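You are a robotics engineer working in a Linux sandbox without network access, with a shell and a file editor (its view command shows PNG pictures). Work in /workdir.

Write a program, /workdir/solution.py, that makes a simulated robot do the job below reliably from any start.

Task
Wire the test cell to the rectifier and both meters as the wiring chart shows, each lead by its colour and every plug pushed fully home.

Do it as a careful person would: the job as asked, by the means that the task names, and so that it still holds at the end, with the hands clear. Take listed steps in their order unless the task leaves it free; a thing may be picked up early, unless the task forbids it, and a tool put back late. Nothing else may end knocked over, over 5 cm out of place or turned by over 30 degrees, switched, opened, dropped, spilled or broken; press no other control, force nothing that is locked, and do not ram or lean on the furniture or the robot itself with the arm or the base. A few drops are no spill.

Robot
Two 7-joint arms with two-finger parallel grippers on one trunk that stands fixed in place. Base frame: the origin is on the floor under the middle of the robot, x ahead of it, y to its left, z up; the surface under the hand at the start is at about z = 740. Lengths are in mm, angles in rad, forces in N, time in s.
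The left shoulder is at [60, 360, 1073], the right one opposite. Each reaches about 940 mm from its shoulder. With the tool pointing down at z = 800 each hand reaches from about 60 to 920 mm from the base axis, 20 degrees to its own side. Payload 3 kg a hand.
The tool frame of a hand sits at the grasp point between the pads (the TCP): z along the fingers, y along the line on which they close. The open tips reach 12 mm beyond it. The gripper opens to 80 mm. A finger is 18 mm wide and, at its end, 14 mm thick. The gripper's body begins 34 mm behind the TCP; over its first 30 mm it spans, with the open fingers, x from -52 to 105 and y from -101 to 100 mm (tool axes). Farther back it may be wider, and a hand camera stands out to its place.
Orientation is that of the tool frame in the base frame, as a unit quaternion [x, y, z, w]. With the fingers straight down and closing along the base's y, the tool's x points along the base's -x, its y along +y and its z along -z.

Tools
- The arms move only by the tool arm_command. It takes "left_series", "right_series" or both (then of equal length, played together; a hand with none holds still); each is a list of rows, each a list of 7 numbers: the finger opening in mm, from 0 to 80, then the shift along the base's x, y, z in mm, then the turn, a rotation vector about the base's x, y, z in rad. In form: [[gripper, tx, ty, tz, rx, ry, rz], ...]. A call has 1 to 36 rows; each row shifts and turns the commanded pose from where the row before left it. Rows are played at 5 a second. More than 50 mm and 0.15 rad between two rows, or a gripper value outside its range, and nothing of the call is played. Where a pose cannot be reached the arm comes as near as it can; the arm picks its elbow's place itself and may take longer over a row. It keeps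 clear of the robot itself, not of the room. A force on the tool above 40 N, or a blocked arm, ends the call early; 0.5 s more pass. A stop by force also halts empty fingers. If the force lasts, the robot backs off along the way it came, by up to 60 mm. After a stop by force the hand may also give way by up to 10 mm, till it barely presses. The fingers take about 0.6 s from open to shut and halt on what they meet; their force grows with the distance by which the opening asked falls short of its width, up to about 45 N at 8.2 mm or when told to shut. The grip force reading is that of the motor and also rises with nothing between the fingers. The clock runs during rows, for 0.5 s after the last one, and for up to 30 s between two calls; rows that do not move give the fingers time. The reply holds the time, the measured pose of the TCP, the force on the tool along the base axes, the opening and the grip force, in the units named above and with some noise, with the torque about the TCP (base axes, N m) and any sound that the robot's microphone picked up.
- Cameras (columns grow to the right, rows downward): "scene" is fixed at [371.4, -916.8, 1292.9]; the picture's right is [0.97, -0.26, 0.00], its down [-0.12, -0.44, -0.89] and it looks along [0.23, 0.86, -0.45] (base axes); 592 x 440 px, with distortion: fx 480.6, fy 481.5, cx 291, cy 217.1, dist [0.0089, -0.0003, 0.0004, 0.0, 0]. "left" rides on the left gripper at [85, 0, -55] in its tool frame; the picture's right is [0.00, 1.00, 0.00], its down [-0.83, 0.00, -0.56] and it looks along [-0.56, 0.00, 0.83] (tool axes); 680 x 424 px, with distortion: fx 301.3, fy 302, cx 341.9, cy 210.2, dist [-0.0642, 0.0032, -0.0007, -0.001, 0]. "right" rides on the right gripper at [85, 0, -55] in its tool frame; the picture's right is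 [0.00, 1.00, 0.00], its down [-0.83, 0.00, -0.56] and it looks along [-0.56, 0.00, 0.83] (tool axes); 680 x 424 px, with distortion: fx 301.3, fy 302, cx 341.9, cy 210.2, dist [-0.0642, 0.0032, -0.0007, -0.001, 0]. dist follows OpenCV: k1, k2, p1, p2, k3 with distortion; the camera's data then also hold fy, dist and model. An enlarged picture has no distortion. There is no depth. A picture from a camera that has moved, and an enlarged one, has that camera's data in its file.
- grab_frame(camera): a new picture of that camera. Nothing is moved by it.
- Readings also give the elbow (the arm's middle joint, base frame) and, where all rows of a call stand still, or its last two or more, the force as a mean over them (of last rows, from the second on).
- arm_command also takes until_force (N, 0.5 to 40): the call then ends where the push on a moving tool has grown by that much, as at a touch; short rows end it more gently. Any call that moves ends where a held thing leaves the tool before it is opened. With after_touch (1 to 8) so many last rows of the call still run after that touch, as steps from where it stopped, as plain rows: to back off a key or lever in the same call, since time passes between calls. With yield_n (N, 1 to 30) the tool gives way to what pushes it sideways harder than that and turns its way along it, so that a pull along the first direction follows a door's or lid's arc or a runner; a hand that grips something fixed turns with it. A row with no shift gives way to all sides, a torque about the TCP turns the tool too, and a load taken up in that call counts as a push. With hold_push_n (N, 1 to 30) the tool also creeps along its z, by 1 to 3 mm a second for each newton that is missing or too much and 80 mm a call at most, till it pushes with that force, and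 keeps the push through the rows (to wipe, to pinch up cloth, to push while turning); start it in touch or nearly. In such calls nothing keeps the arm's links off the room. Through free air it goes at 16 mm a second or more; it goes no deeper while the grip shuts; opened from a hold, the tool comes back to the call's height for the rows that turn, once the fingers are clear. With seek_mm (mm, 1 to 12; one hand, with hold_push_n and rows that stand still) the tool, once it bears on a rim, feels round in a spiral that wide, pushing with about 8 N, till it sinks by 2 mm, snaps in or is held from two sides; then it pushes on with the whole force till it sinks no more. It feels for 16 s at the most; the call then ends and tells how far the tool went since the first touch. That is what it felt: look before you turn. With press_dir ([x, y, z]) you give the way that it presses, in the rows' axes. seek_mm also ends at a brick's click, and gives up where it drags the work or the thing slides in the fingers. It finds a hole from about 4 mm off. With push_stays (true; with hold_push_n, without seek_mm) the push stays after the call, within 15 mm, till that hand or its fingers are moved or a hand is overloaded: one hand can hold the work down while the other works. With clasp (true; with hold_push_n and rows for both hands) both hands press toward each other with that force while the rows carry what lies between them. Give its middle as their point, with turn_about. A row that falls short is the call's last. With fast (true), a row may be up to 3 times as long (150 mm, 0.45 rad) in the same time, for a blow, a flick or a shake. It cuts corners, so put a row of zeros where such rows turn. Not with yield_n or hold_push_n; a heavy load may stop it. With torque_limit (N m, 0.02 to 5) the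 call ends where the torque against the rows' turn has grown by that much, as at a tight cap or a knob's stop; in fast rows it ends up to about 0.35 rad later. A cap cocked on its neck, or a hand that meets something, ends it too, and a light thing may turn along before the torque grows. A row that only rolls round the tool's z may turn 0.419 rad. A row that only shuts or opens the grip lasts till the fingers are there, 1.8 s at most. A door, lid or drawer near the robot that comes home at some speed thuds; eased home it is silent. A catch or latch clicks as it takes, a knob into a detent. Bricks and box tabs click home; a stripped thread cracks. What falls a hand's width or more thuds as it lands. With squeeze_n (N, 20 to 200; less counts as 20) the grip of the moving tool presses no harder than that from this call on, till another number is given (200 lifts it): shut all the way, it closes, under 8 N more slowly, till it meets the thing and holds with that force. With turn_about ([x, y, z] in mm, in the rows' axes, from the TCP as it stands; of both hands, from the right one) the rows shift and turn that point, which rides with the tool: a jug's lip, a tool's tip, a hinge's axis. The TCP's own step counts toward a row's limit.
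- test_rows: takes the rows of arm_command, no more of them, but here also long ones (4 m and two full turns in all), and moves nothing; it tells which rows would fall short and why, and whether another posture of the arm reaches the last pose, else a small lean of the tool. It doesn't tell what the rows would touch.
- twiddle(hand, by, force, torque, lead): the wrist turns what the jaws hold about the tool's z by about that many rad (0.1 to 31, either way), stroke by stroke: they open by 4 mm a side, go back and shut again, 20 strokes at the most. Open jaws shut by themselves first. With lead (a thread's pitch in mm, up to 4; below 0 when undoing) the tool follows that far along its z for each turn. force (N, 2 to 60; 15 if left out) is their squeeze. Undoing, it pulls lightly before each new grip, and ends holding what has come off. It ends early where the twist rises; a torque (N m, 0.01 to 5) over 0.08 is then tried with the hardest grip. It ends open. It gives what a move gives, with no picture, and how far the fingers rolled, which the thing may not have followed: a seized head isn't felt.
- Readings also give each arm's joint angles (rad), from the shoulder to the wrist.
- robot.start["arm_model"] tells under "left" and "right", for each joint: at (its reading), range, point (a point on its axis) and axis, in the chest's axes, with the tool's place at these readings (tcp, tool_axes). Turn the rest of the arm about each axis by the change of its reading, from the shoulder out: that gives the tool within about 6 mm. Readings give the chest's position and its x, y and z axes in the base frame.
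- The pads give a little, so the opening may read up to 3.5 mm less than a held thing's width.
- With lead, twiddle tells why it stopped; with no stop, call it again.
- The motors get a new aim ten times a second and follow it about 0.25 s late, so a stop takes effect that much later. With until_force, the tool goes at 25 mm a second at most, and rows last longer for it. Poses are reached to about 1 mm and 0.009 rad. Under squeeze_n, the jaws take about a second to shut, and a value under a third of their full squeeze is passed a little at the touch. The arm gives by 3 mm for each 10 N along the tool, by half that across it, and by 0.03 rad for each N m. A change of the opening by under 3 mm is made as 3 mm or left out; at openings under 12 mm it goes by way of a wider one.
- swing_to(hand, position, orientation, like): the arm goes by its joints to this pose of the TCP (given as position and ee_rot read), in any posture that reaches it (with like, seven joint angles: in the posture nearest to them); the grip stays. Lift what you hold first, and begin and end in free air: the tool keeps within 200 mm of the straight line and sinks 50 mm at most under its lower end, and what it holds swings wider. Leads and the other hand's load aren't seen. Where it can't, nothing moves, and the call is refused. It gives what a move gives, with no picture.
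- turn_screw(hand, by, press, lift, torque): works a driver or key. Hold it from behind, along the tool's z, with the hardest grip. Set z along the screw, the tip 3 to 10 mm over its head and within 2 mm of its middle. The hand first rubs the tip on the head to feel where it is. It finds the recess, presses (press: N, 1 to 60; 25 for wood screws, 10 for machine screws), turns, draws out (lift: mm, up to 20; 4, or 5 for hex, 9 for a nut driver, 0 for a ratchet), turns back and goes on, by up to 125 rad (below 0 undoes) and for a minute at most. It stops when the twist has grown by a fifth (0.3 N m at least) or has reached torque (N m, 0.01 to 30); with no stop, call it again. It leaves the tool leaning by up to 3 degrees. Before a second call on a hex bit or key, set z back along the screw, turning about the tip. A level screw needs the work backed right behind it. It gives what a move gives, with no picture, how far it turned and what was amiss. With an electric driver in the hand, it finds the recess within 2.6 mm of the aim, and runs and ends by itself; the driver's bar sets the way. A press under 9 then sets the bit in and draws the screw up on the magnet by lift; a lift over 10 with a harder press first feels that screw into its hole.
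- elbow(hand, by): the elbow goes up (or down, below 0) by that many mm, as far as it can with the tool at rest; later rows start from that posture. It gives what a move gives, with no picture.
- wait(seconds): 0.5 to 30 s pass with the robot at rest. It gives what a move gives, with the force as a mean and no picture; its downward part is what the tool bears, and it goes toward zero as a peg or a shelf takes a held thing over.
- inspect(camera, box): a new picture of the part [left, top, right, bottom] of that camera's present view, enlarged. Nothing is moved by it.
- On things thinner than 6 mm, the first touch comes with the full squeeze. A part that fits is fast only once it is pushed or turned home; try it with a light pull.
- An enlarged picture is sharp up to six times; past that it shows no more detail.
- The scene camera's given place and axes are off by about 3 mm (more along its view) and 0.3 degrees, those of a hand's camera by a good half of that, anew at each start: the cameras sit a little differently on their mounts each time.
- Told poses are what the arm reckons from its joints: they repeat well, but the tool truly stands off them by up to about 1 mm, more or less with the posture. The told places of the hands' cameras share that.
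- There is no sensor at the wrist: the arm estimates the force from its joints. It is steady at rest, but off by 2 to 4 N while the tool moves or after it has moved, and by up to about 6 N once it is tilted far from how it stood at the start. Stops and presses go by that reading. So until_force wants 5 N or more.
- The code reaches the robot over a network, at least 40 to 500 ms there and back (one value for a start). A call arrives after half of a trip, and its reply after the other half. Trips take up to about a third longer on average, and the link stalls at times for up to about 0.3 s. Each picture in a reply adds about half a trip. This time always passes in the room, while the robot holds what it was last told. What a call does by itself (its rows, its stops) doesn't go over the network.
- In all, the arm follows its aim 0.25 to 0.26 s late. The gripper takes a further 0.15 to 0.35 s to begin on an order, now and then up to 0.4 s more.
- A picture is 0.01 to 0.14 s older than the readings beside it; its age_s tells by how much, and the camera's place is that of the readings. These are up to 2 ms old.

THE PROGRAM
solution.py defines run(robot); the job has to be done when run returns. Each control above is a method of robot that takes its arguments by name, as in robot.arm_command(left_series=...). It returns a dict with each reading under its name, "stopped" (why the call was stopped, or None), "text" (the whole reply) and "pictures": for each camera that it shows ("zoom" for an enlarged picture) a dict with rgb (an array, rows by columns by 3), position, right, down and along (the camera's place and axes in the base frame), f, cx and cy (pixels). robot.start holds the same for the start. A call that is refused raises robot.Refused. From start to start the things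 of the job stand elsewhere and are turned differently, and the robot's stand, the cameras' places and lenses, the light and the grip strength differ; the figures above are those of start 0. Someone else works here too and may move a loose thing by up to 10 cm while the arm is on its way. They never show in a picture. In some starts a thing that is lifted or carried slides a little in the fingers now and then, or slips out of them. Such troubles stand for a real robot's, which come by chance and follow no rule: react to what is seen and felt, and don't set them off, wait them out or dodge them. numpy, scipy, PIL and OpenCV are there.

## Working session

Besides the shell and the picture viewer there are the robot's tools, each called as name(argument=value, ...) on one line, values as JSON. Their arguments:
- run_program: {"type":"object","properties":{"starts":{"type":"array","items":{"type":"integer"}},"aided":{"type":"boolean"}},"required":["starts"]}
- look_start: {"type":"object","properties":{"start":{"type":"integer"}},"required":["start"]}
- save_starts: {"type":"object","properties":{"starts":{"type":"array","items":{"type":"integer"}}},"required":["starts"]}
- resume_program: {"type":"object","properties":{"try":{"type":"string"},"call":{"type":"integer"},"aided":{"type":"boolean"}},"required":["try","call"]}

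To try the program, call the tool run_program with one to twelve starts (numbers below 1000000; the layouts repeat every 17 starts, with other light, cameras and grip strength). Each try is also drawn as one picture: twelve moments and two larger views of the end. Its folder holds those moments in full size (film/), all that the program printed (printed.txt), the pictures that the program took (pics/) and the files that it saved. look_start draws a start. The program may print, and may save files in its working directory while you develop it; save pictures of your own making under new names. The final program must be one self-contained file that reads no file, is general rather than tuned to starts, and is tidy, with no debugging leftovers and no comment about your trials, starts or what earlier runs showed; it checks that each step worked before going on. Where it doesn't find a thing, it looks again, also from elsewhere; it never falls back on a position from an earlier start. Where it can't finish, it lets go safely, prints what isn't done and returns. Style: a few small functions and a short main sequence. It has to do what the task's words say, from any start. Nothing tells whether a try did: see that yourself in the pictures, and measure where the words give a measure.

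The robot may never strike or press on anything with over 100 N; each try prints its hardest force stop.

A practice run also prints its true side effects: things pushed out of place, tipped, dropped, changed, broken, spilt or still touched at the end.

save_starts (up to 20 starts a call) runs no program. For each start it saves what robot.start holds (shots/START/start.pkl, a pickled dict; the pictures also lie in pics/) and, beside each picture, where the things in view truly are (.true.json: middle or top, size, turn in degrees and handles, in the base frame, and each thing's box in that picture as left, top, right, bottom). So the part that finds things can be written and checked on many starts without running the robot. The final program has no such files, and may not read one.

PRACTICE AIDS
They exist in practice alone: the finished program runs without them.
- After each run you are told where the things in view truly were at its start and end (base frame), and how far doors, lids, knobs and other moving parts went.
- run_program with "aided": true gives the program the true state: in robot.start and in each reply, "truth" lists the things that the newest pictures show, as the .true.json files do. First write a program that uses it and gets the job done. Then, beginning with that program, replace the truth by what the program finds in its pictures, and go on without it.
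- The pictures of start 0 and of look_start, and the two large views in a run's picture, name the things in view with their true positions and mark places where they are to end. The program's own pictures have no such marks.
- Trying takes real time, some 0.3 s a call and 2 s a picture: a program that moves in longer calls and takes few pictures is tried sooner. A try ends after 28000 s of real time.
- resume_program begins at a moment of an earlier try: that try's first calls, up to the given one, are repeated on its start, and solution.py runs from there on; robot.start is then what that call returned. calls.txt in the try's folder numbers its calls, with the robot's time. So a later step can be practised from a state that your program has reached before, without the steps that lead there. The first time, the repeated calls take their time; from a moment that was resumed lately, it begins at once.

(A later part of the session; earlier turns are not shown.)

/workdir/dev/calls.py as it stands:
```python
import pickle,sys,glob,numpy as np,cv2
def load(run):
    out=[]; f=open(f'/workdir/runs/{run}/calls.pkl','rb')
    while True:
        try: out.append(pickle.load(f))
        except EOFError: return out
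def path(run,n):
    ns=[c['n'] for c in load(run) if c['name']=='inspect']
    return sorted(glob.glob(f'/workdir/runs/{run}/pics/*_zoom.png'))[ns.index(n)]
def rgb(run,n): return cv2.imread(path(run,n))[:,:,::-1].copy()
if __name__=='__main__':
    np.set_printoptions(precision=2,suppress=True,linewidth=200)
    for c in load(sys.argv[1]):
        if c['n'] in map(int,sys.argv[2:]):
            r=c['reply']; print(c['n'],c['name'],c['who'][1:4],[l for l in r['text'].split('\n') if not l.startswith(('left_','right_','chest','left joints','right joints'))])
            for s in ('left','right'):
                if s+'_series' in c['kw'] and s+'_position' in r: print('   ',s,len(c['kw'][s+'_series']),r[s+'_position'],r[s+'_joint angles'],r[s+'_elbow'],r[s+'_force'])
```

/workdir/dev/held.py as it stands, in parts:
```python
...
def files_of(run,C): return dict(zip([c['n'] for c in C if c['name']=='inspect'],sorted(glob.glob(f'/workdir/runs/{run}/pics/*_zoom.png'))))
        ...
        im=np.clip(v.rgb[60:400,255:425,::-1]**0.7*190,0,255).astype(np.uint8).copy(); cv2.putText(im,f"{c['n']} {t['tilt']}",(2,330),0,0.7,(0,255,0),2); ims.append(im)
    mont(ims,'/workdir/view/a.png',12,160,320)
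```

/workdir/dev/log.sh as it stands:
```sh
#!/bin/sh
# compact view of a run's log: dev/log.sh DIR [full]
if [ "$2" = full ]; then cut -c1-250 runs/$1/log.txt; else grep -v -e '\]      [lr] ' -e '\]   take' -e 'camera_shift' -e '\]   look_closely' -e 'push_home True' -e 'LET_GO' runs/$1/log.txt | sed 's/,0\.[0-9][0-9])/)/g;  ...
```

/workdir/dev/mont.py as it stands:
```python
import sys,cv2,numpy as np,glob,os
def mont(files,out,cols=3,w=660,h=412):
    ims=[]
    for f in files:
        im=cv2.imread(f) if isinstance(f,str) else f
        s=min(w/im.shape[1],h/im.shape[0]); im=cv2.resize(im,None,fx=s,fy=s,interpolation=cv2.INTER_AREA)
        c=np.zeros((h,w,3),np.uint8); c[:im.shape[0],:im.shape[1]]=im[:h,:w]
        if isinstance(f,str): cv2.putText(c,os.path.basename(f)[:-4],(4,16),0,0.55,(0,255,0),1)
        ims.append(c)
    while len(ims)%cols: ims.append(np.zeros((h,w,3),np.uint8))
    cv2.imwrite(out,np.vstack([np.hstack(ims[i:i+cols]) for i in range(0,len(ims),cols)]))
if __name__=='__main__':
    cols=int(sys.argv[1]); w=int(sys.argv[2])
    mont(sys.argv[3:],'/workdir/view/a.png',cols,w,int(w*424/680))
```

```bash
cd /workdir; for s in 5 0; do echo == $s; sh dev/log.sh 009_start$s | grep -v -e ' hole ' -e ' held ' -e 'push_home .True' | cut -c1-210; done
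```

```text
== 5
[  8     4] survey red(34,358,-87) red(50,682,92) ora(141,562,102) ora(69,226,-78) yel(213,330,89) yel(183,-71,-85) blu(151,40,-87) blu(112,358,74) bla(63,-14,-87) bla(183,489,80) home
[ 10    10] panel Panel(origin=array([ 788. , -286. ,  788.5]), yaw=np.float64(-0.003370346904700594))
[ 15    15] survey red(35,358,-87) red(52,681,93) ora(142,561,103) ora(66,228,-78) yel(213,328,90) yel(181,-72,-86) blu(150,39,-87) blu(114,357,75) bla(184,489,81) bla(63,-14,-88) home
[ 15    15]   wiring_order [orange red black blue yellow]
[ 16    15] PLUG_IN L ora(142,561,103) grip(88,j32,h2.0,c0.9) 6
[ 40    83] survey red(53,681,93) red(39,357,-87) ora(243,226,-90) yel(210,330,90) yel(181,-71,-86) blu(150,40,-87) blu(113,358,75) bla(185,488,81) bla(61,-16,-85)
[ 40    83]   wiring_order [orange red black blue yellow]
[ 41    83] PLUG_IN R ora(243,226,-90) grip(-75,j32,h2.0,c0.7) 5
[ 61   117] survey red(52,681,93) red(39,357,-87) yel(180,-82,-86) yel(192,321,90) blu(150,39,-87) blu(110,360,76) bla(184,490,80) bla(59,-18,-83)
[ 61   117]   wiring_order [red black blue yellow]
[ 62   117] RAKE L red(52,681,93) -0.00 60
[ 73   134] survey red(115,669,114) red(39,359,-87) yel(181,-80,-87) yel(192,321,90) blu(150,40,-87) blu(110,360,76) bla(185,490,80) bla(60,-16,-83)
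[ 73   134]   wiring_order [red black blue yellow]
[ 74   134] PLUG_IN L red(115,669,114) grip(84,j42,h2.0,c1.4) 7
[ 97   184] survey red(258,584,106) yel(179,-80,-87) yel(196,323,90) blu(149,40,-87) blu(112,360,74) bla(58,-17,-84) bla(185,490,81)
[ 97   184]   wiring_order [red black blue yellow]
[ 98   184] PLUG_IN L red(258,584,106) grip(91,j32,h4.5,c1.0) 8
[118   219] survey yel(180,-80,-87) yel(195,322,90) blu(149,41,-87) blu(110,360,76) bla(182,496,76) bla(59,-16,-74)
[118   219]   wiring_order [black blue yellow]
[119   219]      test right hand would fall short: row 5, 6, 7 (row 5: the arm is stretched; short by 256.0 mm and 0.227 r
[120   219]      test left hand would fall short: row 1, 2, 3, 4, 5 (row 1: the arm is stretched; short by 65.0 mm and 0.0
[121   219]      test right hand would fall short: row 5, 6, 7 (row 5: the arm is stretched; short by 243.0 mm and 0.14 ra
[122   219]      test left hand would fall short: row 1, 2, 3, 4, 5 (row 1: the arm is stretched; short by 74.0 mm and 0.0
[123   219]      test left hand would fall short: row 1, 2, 3, 4, 5 (row 1: the arm is stretched; short by 65.0 mm and 0.0
[124   219]      test right hand would fall short: row 7, 8 (row 7: the arm is stretched; short by 83.0 mm and 0.0 rad; no
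[125   219]      test left hand would fall short: row 1, 2, 3, 4, 5 (row 1: the arm is stretched; short by 74.0 mm and 0.0
[126   219]      test right hand would fall short: row 7, 8 (row 7: the arm is stretched; short by 82.0 mm and 0.0 rad; no
[127   219] RAKE R bla(59,-16,-74) -0.00 30
[129   224]   SETBACK in look_closely the black plug isn't where it was
[134   230] survey yel(181,-82,-86) yel(191,320,90) blu(150,39,-87) blu(110,359,76) bla(182,495,76) bla(59,-18,-74)
[134   230]   wiring_order [black blue yellow]
[135   230]      test right hand would fall short: row 5, 6, 7 (row 5: the arm is stretched; short by 260.0 mm and 0.227 r
[136   230]      test left hand would fall short: row 1, 2, 3, 4, 5 (row 1: the arm is stretched; short by 64.0 mm and 0.0
[137   230]      test left hand would fall short: row 1, 2, 3, 4, 5 (row 1: the arm is stretched; short by 64.0 mm and 0.0
[138   230]      test right hand would fall short: row 7, 8 (row 7: the arm is stretched; short by 90.0 mm and 0.0 rad; no
[139   230]      test right hand would fall short: row 5, 6, 7 (row 5: the arm is stretched; short by 248.0 mm and 0.122 r
[140   230]      test left hand would fall short: row 1, 2, 3, 4, 5 (row 1: the arm is stretched; short by 73.0 mm and 0.0
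[141   230]      test left hand would fall short: row 1, 2, 3, 4, 5 (row 1: the arm is stretched; short by 73.0 mm and 0.0
[142   230]      test right hand would fall short: row 7, 8 (row 7: the arm is stretched; short by 89.0 mm and 0.0 rad; no
[143   230] RAKE R bla(59,-18,-74) 0.43 45
[145   236]   SETBACK in look_closely the black plug isn't where it was
[150   242] survey yel(180,-82,-86) yel(195,321,90) blu(150,40,-87) blu(113,357,75) bla(182,495,75) bla(59,-18,-74)
[150   242]   wiring_order [black blue yellow]
[151   242]      test right hand would fall short: row 5, 6, 7 (row 5: the arm is stretched; short by 258.0 mm and 0.227 r
[152   242]      test left hand would fall short: row 1, 2, 3, 4, 5 (row 1: the arm is stretched; short by 66.0 mm and 0.0
[153   242]      test left hand would fall short: row 1, 2, 3, 4, 5 (row 1: the arm is stretched; short by 66.0 mm and 0.0
[154   242]      test right hand would fall short: row 7, 8 (row 7: the arm is stretched; short by 65.0 mm and 0.0 rad; no
[155   242]      test right hand would fall short: row 5, 6, 7 (row 5: the arm is stretched; short by 245.0 mm and 0.122 r
[156   242]      test left hand would fall short: row 1, 2, 3, 4, 5 (row 1: the arm is stretched; short by 74.0 mm and 0.0
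[157   242]      test left hand would fall short: row 1, 2, 3, 4, 5 (row 1: the arm is stretched; short by 74.0 mm and 0.0
[158   242]      test right hand would fall short: row 7, 8 (row 7: the arm is stretched; short by 65.0 mm and 0.0 rad; no
[159   242] RAKE R bla(59,-18,-74) -0.00 30
[161   247]   SETBACK in look_closely the black plug isn't where it was
[166   254] survey yel(180,-81,-86) yel(197,321,93) blu(150,40,-87) blu(113,358,76) bla(182,495,76) bla(59,-17,-75)
[166   254]   wiring_order [black blue yellow]
[167   254]      test right hand would fall short: row 5, 6, 7 (row 5: the arm is stretched; short by 259.0 mm and 0.244 r
[168   254]      test left hand would fall short: row 1, 2, 3, 4, 5 (row 1: the arm is stretched; short by 64.0 mm and 0.0
[169   254]      test right hand would fall short: row 5, 6, 7 (row 5: the arm is stretched; short by 248.0 mm and 0.14 ra
[170   254]      test left hand would fall short: row 1, 2, 3, 4, 5 (row 1: the arm is stretched; short by 73.0 mm and 0.0
[171   254]      test left hand would fall short: row 1, 2, 3, 4, 5 (row 1: the arm is stretched; short by 64.0 mm and 0.0
[172   254]      test right hand would fall short: row 7, 8 (row 7: the arm is stretched; short by 66.0 mm and 0.0 rad; no
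[173   254]      test left hand would fall short: row 1, 2, 3, 4, 5 (row 1: the arm is stretched; short by 73.0 mm and 0.0
[174   254]      test right hand would fall short: row 7, 8 (row 7: the arm is stretched; short by 66.0 mm and 0.0 rad; no
[175   254] RAKE R bla(59,-17,-75) -0.44 45
[177   260]   SETBACK in look_closely the black plug isn't where it was
[182   267] survey yel(180,-82,-87) yel(196,321,90) blu(149,39,-87) blu(113,358,76) bla(182,495,76) bla(59,-18,-74)
[182   267]   wiring_order [black blue yellow]
[183   267]      test right hand would fall short: row 5, 6, 7 (row 5: the arm is stretched; short by 258.0 mm and 0.227 r
[184   267]      test left hand would fall short: row 1, 2, 3, 4, 5 (row 1: the arm is stretched; short by 65.0 mm and 0.0
[185   267]      test right hand would fall short: row 5, 6, 7 (row 5: the arm is stretched; short by 247.0 mm and 0.14 ra
[186   267]      test left hand would fall short: row 1, 2, 3, 4, 5 (row 1: the arm is stretched; short by 75.0 mm and 0.0
[187   267]      test left hand would fall short: row 1, 2, 3, 4, 5 (row 1: the arm is stretched; short by 65.0 mm and 0.0
[188   267]      test right hand would fall short: row 7, 8 (row 7: the arm is stretched; short by 66.0 mm and 0.0 rad; no
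[189   267]      test left hand would fall short: row 1, 2, 3, 4, 5 (row 1: the arm is stretched; short by 75.0 mm and 0.0
[190   267]      test right hand would fall short: row 7, 8 (row 7: the arm is stretched; short by 66.0 mm and 0.0 rad; no
[191   267] RAKE R bla(59,-18,-74) 0.43 45
[193   273]   SETBACK in look_closely the black plug isn't where it was
[198   279] survey yel(181,-82,-87) yel(192,321,90) blu(150,39,-87) blu(113,357,76) bla(182,495,76) bla(59,-18,-74)
[198   279]   wiring_order [black blue yellow]
[199   279]      test right hand would fall short: row 5, 6, 7 (row 5: the arm is stretched; short by 260.0 mm and 0.227 r
[200   279]      test left hand would fall short: row 1, 2, 3, 4, 5 (row 1: the arm is stretched; short by 66.0 mm and 0.0
[201   279]      test right hand would fall short: row 5, 6, 7 (row 5: the arm is stretched; short by 248.0 mm and 0.14 ra
[202   279]      test left hand would fall short: row 1, 2, 3, 4, 5 (row 1: the arm is stretched; short by 74.0 mm and 0.0
[203   279]      test left hand would fall short: row 1, 2, 3, 4, 5 (row 1: the arm is stretched; short by 66.0 mm and 0.0
[204   279]      test right hand would fall short: row 7, 8 (row 7: the arm is stretched; short by 89.0 mm and 0.0 rad; no
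[205   279]      test left hand would fall short: row 1, 2, 3, 4, 5 (row 1: the arm is stretched; short by 74.0 mm and 0.0
[206   279]      test right hand would fall short: row 7, 8 (row 7: the arm is stretched; short by 89.0 mm and 0.0 rad; no
[207   279] RAKE R bla(59,-18,-74) -0.00 30
[209   285]   SETBACK in look_closely the black plug isn't where it was
[214   292] survey yel(180,-81,-86) yel(197,321,93) blu(150,40,-87) blu(114,358,75) bla(182,495,76) bla(59,-18,-74)
[214   292]   wiring_order [black blue yellow]
[215   292]      test right hand would fall short: row 5, 6, 7 (row 5: the arm is stretched; short by 259.0 mm and 0.227 r
[216   292]      test left hand would fall short: row 1, 2, 3, 4, 5 (row 1: the arm is stretched; short by 67.0 mm and 0.0
[217   292]      test right hand would fall short: row 5, 6, 7 (row 5: the arm is stretched; short by 248.0 mm and 0.14 ra
[218   292]      test left hand would fall short: row 1, 2, 3, 4, 5 (row 1: the arm is stretched; short by 75.0 mm and 0.0
[219   292]      test left hand would fall short: row 1, 2, 3, 4, 5 (row 1: the arm is stretched; short by 67.0 mm and 0.0
[220   292]      test right hand would fall short: row 7, 8 (row 7: the arm is stretched; short by 67.0 mm and 0.0 rad; no
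[221   292]      test left hand would fall short: row 1, 2, 3, 4, 5 (row 1: the arm is stretched; short by 75.0 mm and 0.0
[222   292]      test right hand would fall short: row 7, 8 (row 7: the arm is stretched; short by 66.0 mm and 0.0 rad; no
[223   292] RAKE R bla(59,-18,-74) -0.44 45
[225   298]   SETBACK in look_closely the black plug isn't where it was
[230   304] survey yel(180,-82,-86) yel(192,321,90) blu(150,39,-87) blu(113,358,75) bla(182,496,76) bla(59,-18,-74)
[230   304]   wiring_order [black blue yellow]
[231   304]      test right hand would fall short: row 5, 6, 7 (row 5: the arm is stretched; short by 257.0 mm and 0.227 r
[232   304]      test left hand would fall short: row 1, 2, 3, 4, 5 (row 1: the arm is stretched; short by 64.0 mm and 0.0
[233   304]      test left hand would fall short: row 1, 2, 3, 4, 5 (row 1: the arm is stretched; short by 64.0 mm and 0.0
[234   304]      test right hand would fall short: row 7, 8 (row 7: the arm is stretched; short by 88.0 mm and 0.0 rad; no
[235   304] RAKE R bla(59,-18,-74) 0.43 45
[237   310]   SETBACK in look_closely the black plug isn't where it was
[242   317] survey yel(180,-82,-87) yel(192,321,90) blu(150,39,-87) blu(114,358,75) bla(182,495,76) bla(59,-18,-74)
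[242   317]   wiring_order [black blue yellow]
[243   317] RAKE R bla(59,-18,-74) 0.87 45
[245   322]   SETBACK in look_closely the black plug isn't where it was
[250   329] survey yel(180,-82,-87) yel(196,321,92) blu(150,39,-87) blu(113,358,75) bla(182,496,76) bla(59,-18,-74)
[250   329]   wiring_order [black blue yellow]
[251   329] RAKE R bla(59,-18,-74) -0.00 30
[253   334]   SETBACK in look_closely the black plug isn't where it was
[258   340] survey yel(181,-82,-86) yel(196,321,90) blu(150,39,-87) blu(114,357,75) bla(182,495,76) bla(59,-18,-74)
[258   340]   wiring_order [black blue yellow]
[259   340] RAKE R bla(59,-18,-74) -0.44 45
[261   344]   SETBACK in look_closely the black plug isn't where it was
[266   352] survey yel(180,-81,-87) yel(196,321,90) blu(150,40,-87) blu(110,359,76) bla(182,496,76) bla(59,-17,-74)
[266   352]   wiring_order [black blue yellow]
[267   352] RAKE R bla(59,-17,-74) 0.43 45
[269   357]   SETBACK in look_closely the black plug isn't where it was
[274   363] survey yel(180,-82,-86) yel(196,321,90) blu(149,40,-86) blu(110,359,76) bla(182,495,75) bla(59,-18,-74)
[274   363]   wiring_order [black blue yellow]
[275   363] RAKE R bla(59,-18,-74) 0.87 45
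[277   369]   SETBACK in look_closely the black plug isn't where it was
[282   376] survey yel(180,-81,-87) yel(197,321,93) blu(150,40,-87) blu(114,358,75) bla(182,496,76) bla(59,-18,-74)
[282   376]   wiring_order [black blue yellow]
[283   376] RAKE R bla(59,-18,-74) -0.00 30
[285   382]   SETBACK in look_closely the black plug isn't where it was
[290   388] survey yel(180,-82,-86) yel(197,320,93) blu(150,39,-87) blu(110,359,76) bla(182,495,75) bla(59,-18,-74)
[290   388]   wiring_order [black blue yellow]
[291   388] RAKE L bla(182,495,75) -0.00 30
[302   406] survey yel(180,-82,-86) yel(192,321,90) blu(150,39,-87) blu(113,358,75) bla(212,495,88) bla(59,-18,-74)
[302   406]   wiring_order [black blue yellow]
[303   406] PLUG_IN L bla(212,495,88) grip(88,j22,h2.0,c0.7) 4
[310   443]   REFUSED swing_to it found no way there; nothing moved
[326   468] survey yel(184,342,91) yel(179,-60,-87) blu(155,42,-91) blu(110,362,74) bla(212,598,56)
[326   468]   wiring_order [black blue yellow]
[327   468] PLUG_IN L bla(212,598,56) grip(41,j32,h2.0,c0.2) 9
[347   500] survey yel(162,344,80) yel(180,-58,-89) blu(155,43,-90) blu(110,363,74)
[347   500]   wiring_order [blue yellow]
[348   500] PLUG_IN R blu(155,43,-90) grip(-90,j22,h4.5,c1.0) 2
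[371   553] survey yel(162,344,79) yel(181,-58,-89) blu(253,-7,-104)
[371   553]   wiring_order [blue yellow]
[372   553] PLUG_IN R blu(253,-7,-104) grip(-89,j32,h4.5,c1.1) 1
[387   582] END [(2, 0), (4, 2), (5, 1), (6, -2), (7, -2), (8, -1), (9, 0)]
== 0
[  8     5] survey red(74,329,-97) red(36,651,78) ora(139,585,87) ora(154,242,-92) yel(193,293,104) yel(92,-97,-76) blu(33,220,95) blu(3,-102,-83) bla(96,731,88) bla(91,188,-89) home
[ 10    12] panel Panel(origin=array([ 738.4, -338.4,  788.5]), yaw=np.float64(-0.0033663325721124513))
[ 15    19] survey red(75,330,-97) red(37,651,79) ora(154,242,-92) ora(139,586,87) yel(192,293,103) yel(93,-97,-76) blu(33,220,95) blu(3,-101,-83) bla(96,731,87) bla(91,188,-91) home
[ 15    19]   wiring_order [red orange black blue yellow]
[ 16    19] PLUG_IN L red(75,330,-97) grip(-43,j58,h4.5,c2.8) 7
[ 39    90] survey red(247,595,101) ora(154,243,-93) ora(140,586,87) yel(193,295,104) yel(93,-96,-76) blu(33,221,95) blu(2,-101,-83) bla(96,731,88) bla(91,189,-87)
[ 39    90]   wiring_order [red orange black blue yellow]
[ 40    90] PLUG_IN L red(247,595,101) grip(86,j32,h4.5,c1.0) 8
[ 50   115]   SETBACK in push_home a move ended early
[ 58   129] survey red(96,552,14) ora(154,242,-92) ora(139,586,87) yel(192,294,104) yel(93,-96,-76) blu(33,220,95) blu(3,-101,-83) bla(97,731,89) bla(91,189,-86)
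[ 58   129]   wiring_order [red orange black blue yellow]
[ 59   129] PLUG_IN L red(96,552,14) grip(29,j32,h4.5,c0.8) 8
[ 80   167] survey ora(140,585,87) ora(154,242,-92) yel(192,294,104) yel(93,-97,-76) blu(33,220,95) blu(2,-102,-83) bla(96,730,88) bla(90,189,-85)
[ 80   167]   wiring_order [orange black blue yellow]
[ 81   167] PLUG_IN R ora(154,242,-92) grip(-92,j22,h4.5,c1.0) 5
[104   226] survey ora(241,479,91) yel(192,293,103) yel(93,-97,-76) blu(33,220,95) blu(3,-101,-83) bla(96,730,87) bla(90,189,-85)
[104   226]   wiring_order [orange black blue yellow]
[105   226] PLUG_IN L ora(241,479,91) grip(76,j32,h2.0,c0.8) 6
[125   268] survey yel(193,294,104) yel(93,-96,-76) blu(33,220,95) blu(3,-101,-82) bla(97,731,88) bla(91,189,-86)
[125   268]   wiring_order [black blue yellow]
[126   268]      test right hand would fall short: row 5, 6, 7 (row 5: the arm is stretched; short by 186.0 mm and 0.436 r
[127   268] PLUG_IN L bla(91,189,-86) grip(-56,j42,h2.0,c0.9) 4
[149   334] survey yel(93,-96,-76) yel(193,293,104) blu(33,220,95) blu(3,-101,-83) bla(217,576,50)
[149   334]   wiring_order [black blue yellow]
[150   334] PLUG_IN L bla(217,576,50) grip(50,j22,h2.0,c0.1) 9
[170   371] survey yel(153,326,100) yel(98,-73,-78) blu(32,222,95) blu(2,-99,-82)
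[170   371]   wiring_order [blue yellow]
[171   371] RAKE R blu(2,-99,-82) -0.00 60
[182   391] survey yel(98,-76,-77) yel(153,324,100) blu(33,220,94) blu(27,-103,-84)
[182   391]   wiring_order [blue yellow]
[183   391] RAKE R blu(27,-103,-84) -0.00 30
[194   410] survey yel(98,-75,-77) yel(153,324,100) blu(33,220,95) blu(60,-101,-102)
[194   410]   wiring_order [blue yellow]
[195   410] RAKE R blu(60,-101,-102) -0.00 80
[206   429] survey yel(152,325,100) yel(148,-71,-114) blu(33,218,81) blu(141,-84,-118)
[206   429]   wiring_order [blue yellow]
[207   429] RAKE R blu(141,-84,-118) -0.00 60
[218   448] survey yel(153,325,102) yel(200,-53,-132) blu(35,210,68) blu(197,-67,-131)
[218   448]   wiring_order [blue yellow]
[219   448] RAKE R blu(35,210,68) -0.00 60
[230   468] survey yel(201,-54,-126) yel(148,329,112) blu(100,220,96) blu(198,-70,-132)
[230   468]   wiring_order [blue yellow]
[231   468] PLUG_IN R blu(100,220,96) grip(66,j42,h4.5,c1.6) 2
[253   521] survey yel(203,-54,-121) yel(148,330,112) blu(274,10,-116)
[253   521]   wiring_order [blue yellow]
[254   521] PLUG_IN R blu(274,10,-116) grip(-101,j32,h4.5,c1.4) 1
[265   546]   SETBACK in push_home a move ended early
[273   562] survey yel(203,-54,-121) yel(148,330,111) blu(102,37,-22)
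[273   562]   wiring_order [blue yellow]
[274   562] PLUG_IN R blu(102,37,-22) grip(-22,j22,h2.0,c0.0) 1
[294   598] survey yel(203,-54,-121) yel(148,329,111)
[294   598]   wiring_order [yellow]
[295   598] PLUG_IN R yel(203,-54,-121) grip(-91,j42,h4.5,c1.6) 3
[317   659] survey yel(225,-24,-68)
[317   659]   wiring_order [yellow]
[318   659] PLUG_IN R yel(225,-24,-68) grip(-52,j32,h4.5,c0.4) 0
[338   702] survey
[338   702] END [(0, -1), (1, -1), (2, -2), (3, -1), (4, -1), (5, 0), (6, 0), (7, 0), (8, 0), (9, 0)]
```

```bash
cd /workdir && for s in 4 1; do echo == $s; grep -B4 -A4 -i -e 'above 40' -e 'overload' -e 'backed off' -e 'over 40' -e 'limit' runs/009_start$s/log.txt | cut -c1-220 | head -24; done; for s in 11 15 4 1; do echo == $s; grep -e SETBACK -e REFUSED -e RAKE -e PUSH_AG -e 'push_home .False' runs/009_start$s/log.txt; done
```

```text
== 4
[ 84   155]   wiring_order [red yellow orange black]
[ 85   155] PLUG_IN L red(237,525,24°,0.85) grip(24°,j22,h4.5,c0.9) 8
[ 87   159]   look_closely red(236,526,22°,0.87)
[ 89   162]      l [247.3 520.4  20. ] F [0.5, 0.6, 0.0] o 22.1 {'until_force': 7}
[ 90   163]      l [248.6 520.2  23.1] F [-1.4, -0.7, 2.8] o 14.9  stopped in row 1 (left hand): the force on the tool passed its limit at 40 N (the readings are from 
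[ 90   163]   SETBACK in plug_in the grip on the red plug is not good
[ 90   163] LET_GO
[ 91   164]      l [247.4 520.4  20.1] F [0.6, 0.7, 0.2] o 35.3 
[ 96   170] survey red(225,538,48°,0.88) ora(189,593,97°,0.93) ora(144,252,-81°,0.92) yel(176,417,106°,0.87) yel(53,35,-69°,0.78) bla(247,681,86°,0.84) bla(273,138,-92°,0.83) home 1:-1 2:-2 7:0
== 1
[  1     0]   camera_shift [-0.8  0.9 -0.8]
[  2     0]   camera_shift [ 1.9  0.1 -0.9]
[  8     4] survey red(30,358,-87°,0.88) red(42,684,92°,0.84) ora(170,632,89°,0.92) ora(161,286,-84°,0.89) yel(220,93,-102°,0.91) yel(132,489,76°,0.91) blu(105,-66,-92°,0.86) blu(102,260,91°,0.84) bla(222,619,83°,0.82) b
[ 10    10]      r [255.2  -0.5  18.2] F [0.4, -0.6, 0.5] o 0.4 {'until_force': 6} stopped in row 7 (right hand): the force on the tool passed its limit at 40 N (the readings are from
[ 10    10] panel Panel(origin=array([ 740.3, -239. ,  788.3]), yaw=np.float64(0.003402627992394544))
[ 15    15] survey red(31,359,-87°,0.86) red(42,680,93°,0.82) ora(168,629,89°,0.92) ora(157,285,-83°,0.89) yel(218,93,-103°,0.90) yel(131,488,77°,0.90) blu(105,-66,-91°,0.86) blu(102,257,90°,0.82) bla(219,617,82°,0.81) b
[ 15    15]   wiring_order [blue yellow red orange black]
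[ 16    15] PLUG_IN R blu(102,257,90°,0.82) grip(75°,j32,h2.0,c0.7) 2
== 11
[159   319]   REFUSED swing_to it found no way there; nothing moved
[204   416]   REFUSED swing_to it found no way there; nothing moved
[221   443] RAKE R bla(177,185,-73°,0.81) -0.00 45
== 15
[ 23    48]   REFUSED swing_to it found no way there; nothing moved
== 4
[ 90   163]   SETBACK in plug_in the grip on the red plug is not good
[102   179]   SETBACK in plug_in the grip on the red plug is not good
== 1
[106   200] RAKE L red(41,682,91°,0.84) 0.00 60
[154   310]   push_home [False 0.89]
[159   315]   SETBACK in push_home a move ended early
```

```bash
cd /workdir && sed -i "s/-e 'LET_GO'/-e 'LET_GO' -e '\\\\]      test' -e ' hole ' -e ' held ' -e 'push_home .True'/" dev/log.sh && cat > dev/show.py <<'EOF'
import sys; sys.path.insert(0,'/workdir/dev')
from calls import *
np.set_printoptions(precision=2,suppress=True,linewidth=220)
C=load(sys.argv[1]); want=[int(a) for a in sys.argv[2:]]
for c in C:
    if c['n'] in want:
        kw=c['kw']; r=c['reply']; side='left' if 'left_series' in kw or kw.get('hand')=='left' or kw.get('camera')=='left' else 'right'
        rows=kw.get(side+'_series'); 
        print(c['n'],c['name'],c['who'][1:4],side,len(rows or []),np.sum(rows,0)[1:] if rows else '',{k:v for k,v in kw.items() if k in('until_force','seek_mm')},r.get(side+'_position'),np.array(r.get(side+'_joint angles',[])),r.get(side+'_force'),r.get(side+'_opening'))
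        for l in r['text'].split('\n'):
            if not l.startswith(('left_','right_','chest','time','left joints','right joints')) and c['name']!='inspect': print('    ',l[:260])
EOF
python3 dev/show.py 009_start0 48 50 263 265; python3 dev/show.py 009_start1 10 159; python3 dev/show.py 009_start4 90 102; grep -e ' held ' -e ' hole ' runs/009_start0/log.txt | sed -n 3,4p; sed -n '/^\[14[0-9]/,/^\[160/p' runs/009_start1/log.txt | cut -c1-170
```

```text
48 arm_command ['go', 'take_aim', 'plug_in'] left 2 [ 29.76  -0.57 -47.8   -0.     0.    -0.  ] {} [639.8, 203.0, 779.6] [-2.56 -0.67  2.88  2.25  0.12 -0.22  0.28] [0.3, 0.1, -0.5] 11.9
50 arm_command ['go', 'push_home', 'g'] left 2 [44.77  0.38 22.02 -0.    0.   -0.  ] {} [682.4, 204.6, 800.4] [-2.67 -0.67  2.86  2.11 -0.43 -0.1   0.72] [1.4, 0.2, 1.2] 11.9
     left hand out of reach, approached as far as the arm can: row 2 (row 2: joint 3 at its end (1 is at the shoulder); short by 3.0 mm and 0.0 rad)
263 inspect ['take_aim', 'plug_in', 'g'] right 0  {} None [] None None
265 arm_command ['go', 'push_home', 'g'] right 1 [ 1.13 -0.11  0.42  0.01  0.01  0.01] {} [681.5, -283.2, 801.3] [-2.85 -0.65  2.86  2.14 -0.71 -0.16  0.85] [-0.8, 0.4, -0.4] 11.6
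     right hand out of reach, approached as far as the arm can: row 1 (row 1: joint 1, 3 at its end (1 is at the shoulder); short by 3.0 mm and 0.035 rad)
10 arm_command ['feel', 'feel_bench', 'g'] right 12 [  0.   0. -36.   0.   0.   0.] {'until_force': 6} [486.9, -240.2, 754.2] [ 0.64  0.52 -0.45  2.59 -0.69 -0.24  0.96] [0.4, -0.6, 0.5] 0.4
     stops so far: 1, the hardest at 40 N
     stopped in row 7 (right hand): the force on the tool passed its limit at 40 N (the readings are from after the stop); the commanded pose is now the measured one
159 arm_command ['go', 'push_home', 'g'] left 1 [ 1.2   2.37  0.86 -0.    0.    0.  ] {} [681.1, 303.0, 800.2] [-2.87 -0.65  2.85  2.16 -0.62 -0.22  0.73] [0.1, -1.1, -2.5] 11.8
     left hand out of reach, approached as far as the arm can: row 1 (row 1: joint 1, 3 at its end (1 is at the shoulder); short by 5.0 mm and 0.017 rad)
     stops so far: 1, the hardest at 40 N
90 arm_command ['set_jaws', 'close_on', 'take'] left 1 [0 0 0 0 0 0] {} [441.5, 231.5, 763.2] [-1.64 -0.83  2.1   2.74 -0.63 -0.42  1.77] [-1.4, -0.7, 2.8] 14.9
     stops so far: 1, the hardest at 40 N
     stopped in row 1 (left hand): the force on the tool passed its limit at 40 N (the readings are from after the stop); the commanded pose is now the measured one
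102 arm_command ['set_jaws', 'close_on', 'take'] left 1 [0 0 0 0 0 0] {} [459.2, 242.1, 759.4] [-1.74 -0.68  2.31  2.68  0.   -0.06  1.53] [1.4, 0.5, -1.0] 16.8
     stops so far: 1, the hardest at 40 N
[ 49   112]   hole [-0.  -0.4 -1.1]
[ 49   112]   held [ 4.  -0.  -3.9] pitch 0
[140   273] survey red(306,550,138°,0.84) ora(168,631,87°,0.91) ora(186,286,-86°,0.89) bla(215,74,-81°,0.82) bla(221,617,83°,0.80) home 0:-1 1:0 2:-1 3:-1 7:0
[140   273]   wiring_order [red orange black]
[141   273] PLUG_IN L red(306,550,138°,0.84) grip(123°,j32,h4.5,c1.6) 8
[143   279]   look_closely red(303,550,138°,0.90)
[145   282]      l [297.7 540.8  19.1] F [2.8, 0.2, 0.7] o 30.0 {'until_force': 7}
[146   284]      l [297.6 540.6  19.2] F [3.2, 0.0, 0.9] o 12.2 
[147   287]      l [297.9 540.8  87.1] F [2.4, -0.1, 0.0] o 12.2 {'until_force': 12}
[150   294]   hole [-0.   2.1 -0.3]
[150   294]   held [ 4.   0.3 -4.1] pitch -2
[153   298]      l [ 57.2 543.   59.9] F [-0.4, -1.6, -2.4] o 11.8 {'until_force': 12} left hand out of reach, approached as far as the arm can: row 1 (row 1: joint 1, 3 
[154   310]      l [ 46.1 542.4  59. ] F [-0.9, 0.2, -1.4] o 11.8 {'seek_mm': 5} left hand out of reach, approached as far as the arm can: row 2 (row 2: joint 1, 3 at its
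[154   310]   push_home [False 0.89]
[157   312]   hole [-0.   2.6 -0.4]
[157   312]   held [ 4.  -0.  -4.1] pitch -2
[159   315]      l [ 57.3 542.2  59.9] F [0.1, -1.1, -2.5] o 11.8  left hand out of reach, approached as far as the arm can: row 1 (row 1: joint 1, 3 at its end (1 is 
[159   315]   SETBACK in push_home a move ended early
[159   315] LET_GO
[161   319]      l [110.3 542.4  21.1] F [-0.9, -0.7, -1.3] o 11.8 {'until_force': 7}
[162   320]      l [110.3 542.3  20.8] F [-1.2, -0.7, -1.5] o 31.9 
[167   330] survey red(110,576,29°,0.80) ora(168,631,87°,0.92) ora(187,289,-86°,0.89) bla(215,73,-81°,0.82) bla(219,619,82°,0.81) home 0:-1 1:-1 2:-2 3:-1 7:-1
[167   330]   wiring_order [red orange black]
[168   330] PLUG_IN L red(110,576,29°,0.80) grip(29°,j22,h2.0,c0.0) 8
[170   335]   look_closely red(111,576,30°,0.89)
[172   339]      l [121.6 570.3  17.3] F [1.1, 1.0, -1.9] o 22.0 {'until_force': 7}
[173   340]      l [121.7 570.   16.9] F [-1.1, 0.2, -2.5] o 12.2 
[174   344]      l [129.8 570.2  86.6] F [-0.1, -0.7, -2.8] o 12.2 {'until_force': 12}
[177   347]   hole [-0.   1.6 -0.7]
[177   347]   held [ 6.   0.3 -0.1] pitch 0
[180   353]      l [ 31.5 543.5  57.2] F [2.7, 2.2, -2.1] o 12.2 {'until_force': 12} stopped in row 11 (left hand): the force on the tool changed by as much as was asked;
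[181   355]      l [ 27.8 543.6  57.2] F [-4.3, 0.6, -0.5] o 12.2 {'until_force': 24} heard: snap stopped in row 7 (left hand): the force on the tool changed by as much a
[181   355]   push_home [True 20.85]
[182   356]      l [ 27.  543.3  57.1] F [-0.1, -0.7, -2.2] o 30.0 
[188   364] survey ora(168,631,87°,0.92) ora(187,288,-86°,0.90) bla(219,618,82°,0.82) bla(215,74,-81°,0.82) home 0:0 1:-1 2:-1 3:-1 7:0 8:0
[188   364]   wiring_order [orange black]
[189   364] PLUG_IN L ora(187,288,-86°,0.90) grip(-71°,j32,h2.0,c0.6) 5
[191   370]   look_closely ora(187,289,-87°,0.93)
[193   373]      l [190.3 298.4  17. ] F [-1.0, -0.6, -0.9] o 33.1 {'until_force': 7}
[194   374]      l [190.3 298.5  17. ] F [-0.2, -1.1, -0.6] o 12.2 
[195   390]      l [190.2 299.  399.4] F [-0.2, 0.9, 0.0] o 12.2 {'until_force': 12}
[200   399]   hole [-0.   1.6 -0.6]
[200   399]   held [ 4.   0.  -1.1] pitch 0
[203   405]      l [ 27.6 310.6  58.5] F [3.9, -2.0, -3.3] o 12.2 {'until_force': 12} heard: snap stopped in row 11 (left hand): the force on the tool changed by as much 
[204   407]      l [ 26.8 310.5  58.6] F [-2.9, 0.7, -2.9] o 12.2 {'until_force': 24} stopped in row 7 (left hand): the force on the tool changed by as much as was asked;
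[204   407]   push_home [True 19.86]
[205   408]      l [ 26.3 310.3  59.1] F [-0.6, -0.2, -1.5] o 30.0 
[211   416] survey ora(226,472,74°,0.89) bla(220,618,82°,0.82) bla(216,73,-81°,0.82) home 0:-1 1:-1 2:-2 3:-1 5:-2 7:0 8:0
[211   416]   wiring_order [orange black]
[212   416] PLUG_IN L ora(226,472,74°,0.89) grip(59°,j32,h4.5,c0.7) 6
[214   422]   look_closely ora(225,470,74°,0.91)
[216   426]      l [229.4 461.8  19.7] F [-1.5, -0.1, -0.7] o 33.1 {'until_force': 7}
[217   427]      l [229.4 461.8  19.7] F [-1.5, -0.3, -0.3] o 11.8 
[218   431]      l [230.1 462.2  86.5] F [0.9, -0.1, -1.1] o 11.8 {'until_force': 12}
[221   435]   hole [-0.   1.9 -0.5]
[221   435]   held [ 6.  -0.  -4.7] pitch -2
[224   440]      l [ 32.2 392.   60.4] F [1.7, -0.2, -3.1] o 11.8 {'until_force': 12} stopped in row 11 (left hand): the force on the tool changed by as much as was asked
[225   443]      l [ 28.6 391.9  60.7] F [-4.2, 0.0, -1.1] o 11.8 {'until_force': 24} heard: snap stopped in row 8 (left hand): the force on the tool changed by as much a
[225   443]   push_home [True 20.50]
[226   444]      l [ 28.2 392.   61. ] F [0.5, -0.2, -1.0] o 30.0 
[232   454] survey bla(216,74,-81°,0.82) bla(219,619,82°,0.81) home 0:-1 1:-1 2:-1 3:-1 5:-1 6:-1 7:-1 8:0
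[232   454]   wiring_order [black]
[233   454] PLUG_IN L bla(219,619,82°,0.81) grip(67°,j32,h2.0,c0.6) 9
[235   460]   look_closely bla(219,617,83°,0.75)
[237   463]      l [222.6 608.1  17.1] F [1.1, 0.3, 0.6] o 33.1 {'until_force': 7}
[238   464]      l [222.8 608.2  17.2] F [0.4, 0.2, 0.0] o 12.2 
[239   488]      l [222.5 607.3 600. ] F [1.1, -0.5, -1.0] o 12.2 {'until_force': 12}
[245   504]   hole [-0.   1.9 -0.4]
[245   504]   held [ 2.   0.3 -1.3] pitch 0
[248   510]      l [ 30.4 623.8  58.5] F [-0.1, -1.9, -1.4] o 12.2 {'until_force': 12} stopped in row 10 (left hand): the force on the tool changed by as much as was aske
[249   512]      l [ 25.4 624.2  58.6] F [-2.3, -0.1, -1.4] o 12.2 {'until_force': 24} heard: snap stopped in row 8 (left hand): the force on the tool changed by as much 
[249   512]   push_home [True 19.33]
[250   513]      l [ 24.8 623.7  58.2] F [-0.5, 0.0, -1.5] o 30.0 
[256   520] survey bla(218,280,-53°,0.85) home 0:-2 1:-1 2:-2 3:-1 5:-1 6:-1 7:-1 8:0 9:0
[256   520]   wiring_order [black]
[257   520] PLUG_IN L bla(218,280,-53°,0.85) grip(-53°,j22,h2.0,c0.1) 4
[259   525]   look_closely bla(218,281,-54°,0.85)
[261   528]      l [224.9 292.5  16.5] F [0.7, -0.6, -1.6] o 22.0 {'until_force': 7}
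[262   530]      l [224.9 292.5  16.5] F [0.9, -0.7, -1.6] o 12.2 
[263   533]      l [225.4 292.   87.2] F [-0.9, 0.3, -0.3] o 12.2 {'until_force': 12}
[266   537]   hole [-0.   1.9 -1.1]
[266   537]   held [ 8.   0.3 -1.3] pitch 0
[269   543]      l [ 34.2 252.9  58. ] F [1.7, 0.5, -3.1] o 12.2 {'until_force': 12} stopped in row 11 (left hand): the force on the tool changed by as much as was asked;
[270   545]      l [ 31.7 252.5  58.1] F [5.6, -0.3, -2.6] o 12.2 {'until_force': 24} stopped in row 6 (left hand): the force on the tool changed by as much as was asked;
[271   547]      l [ 29.  252.4  57.8] F [-4.8, 2.0, -2.1] o 12.2 {'until_force': 34} heard: snap stopped in row 8 (left hand): the force on the tool changed by as much a
[271   547]   push_home [True 21.66]
[272   549]      l [ 29.  252.4  57.8] F [-1.0, -0.3, -2.3] o 30.0 
[278   557] survey home 0:-1 1:-1 2:-2 3:-1 4:-1 5:-2 6:-1 7:-1 8:0 9:1
[278   557] END [(0, -1), (1, -1), (2, -2), (3, -1), (4, -1), (5, -2), (6, -1), (7, -1), (8, 0), (9, 1)]
```

```bash
cd /workdir && cat > dev/pics.py <<'EOF'
import sys; sys.path.insert(0,'/workdir/dev')
from held import *
from mont import mont
ims=[]
for a in sys.argv[1:]:
    run,ns=a.split(':'); C=load(run); F=files_of(run,C)
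    for n in map(int,ns.split(',')):
        k=max(k for k in F if k<=n); im=cv2.imread(F[k]); im=(255*(im/255.)**0.8).astype(np.uint8)[::-1,::-1].copy(); cv2.putText(im,f'{run[4:]} {k}',(5,25),0,0.8,(0,255,0),2); ims.append(im)
mont(ims,'/workdir/view/a.png',min(3,len(ims)),600,374)
EOF
python3 dev/pics.py 009_start5:129,145 009_start4:87,99 009_start1:150,157
```

```text
(no output)
```

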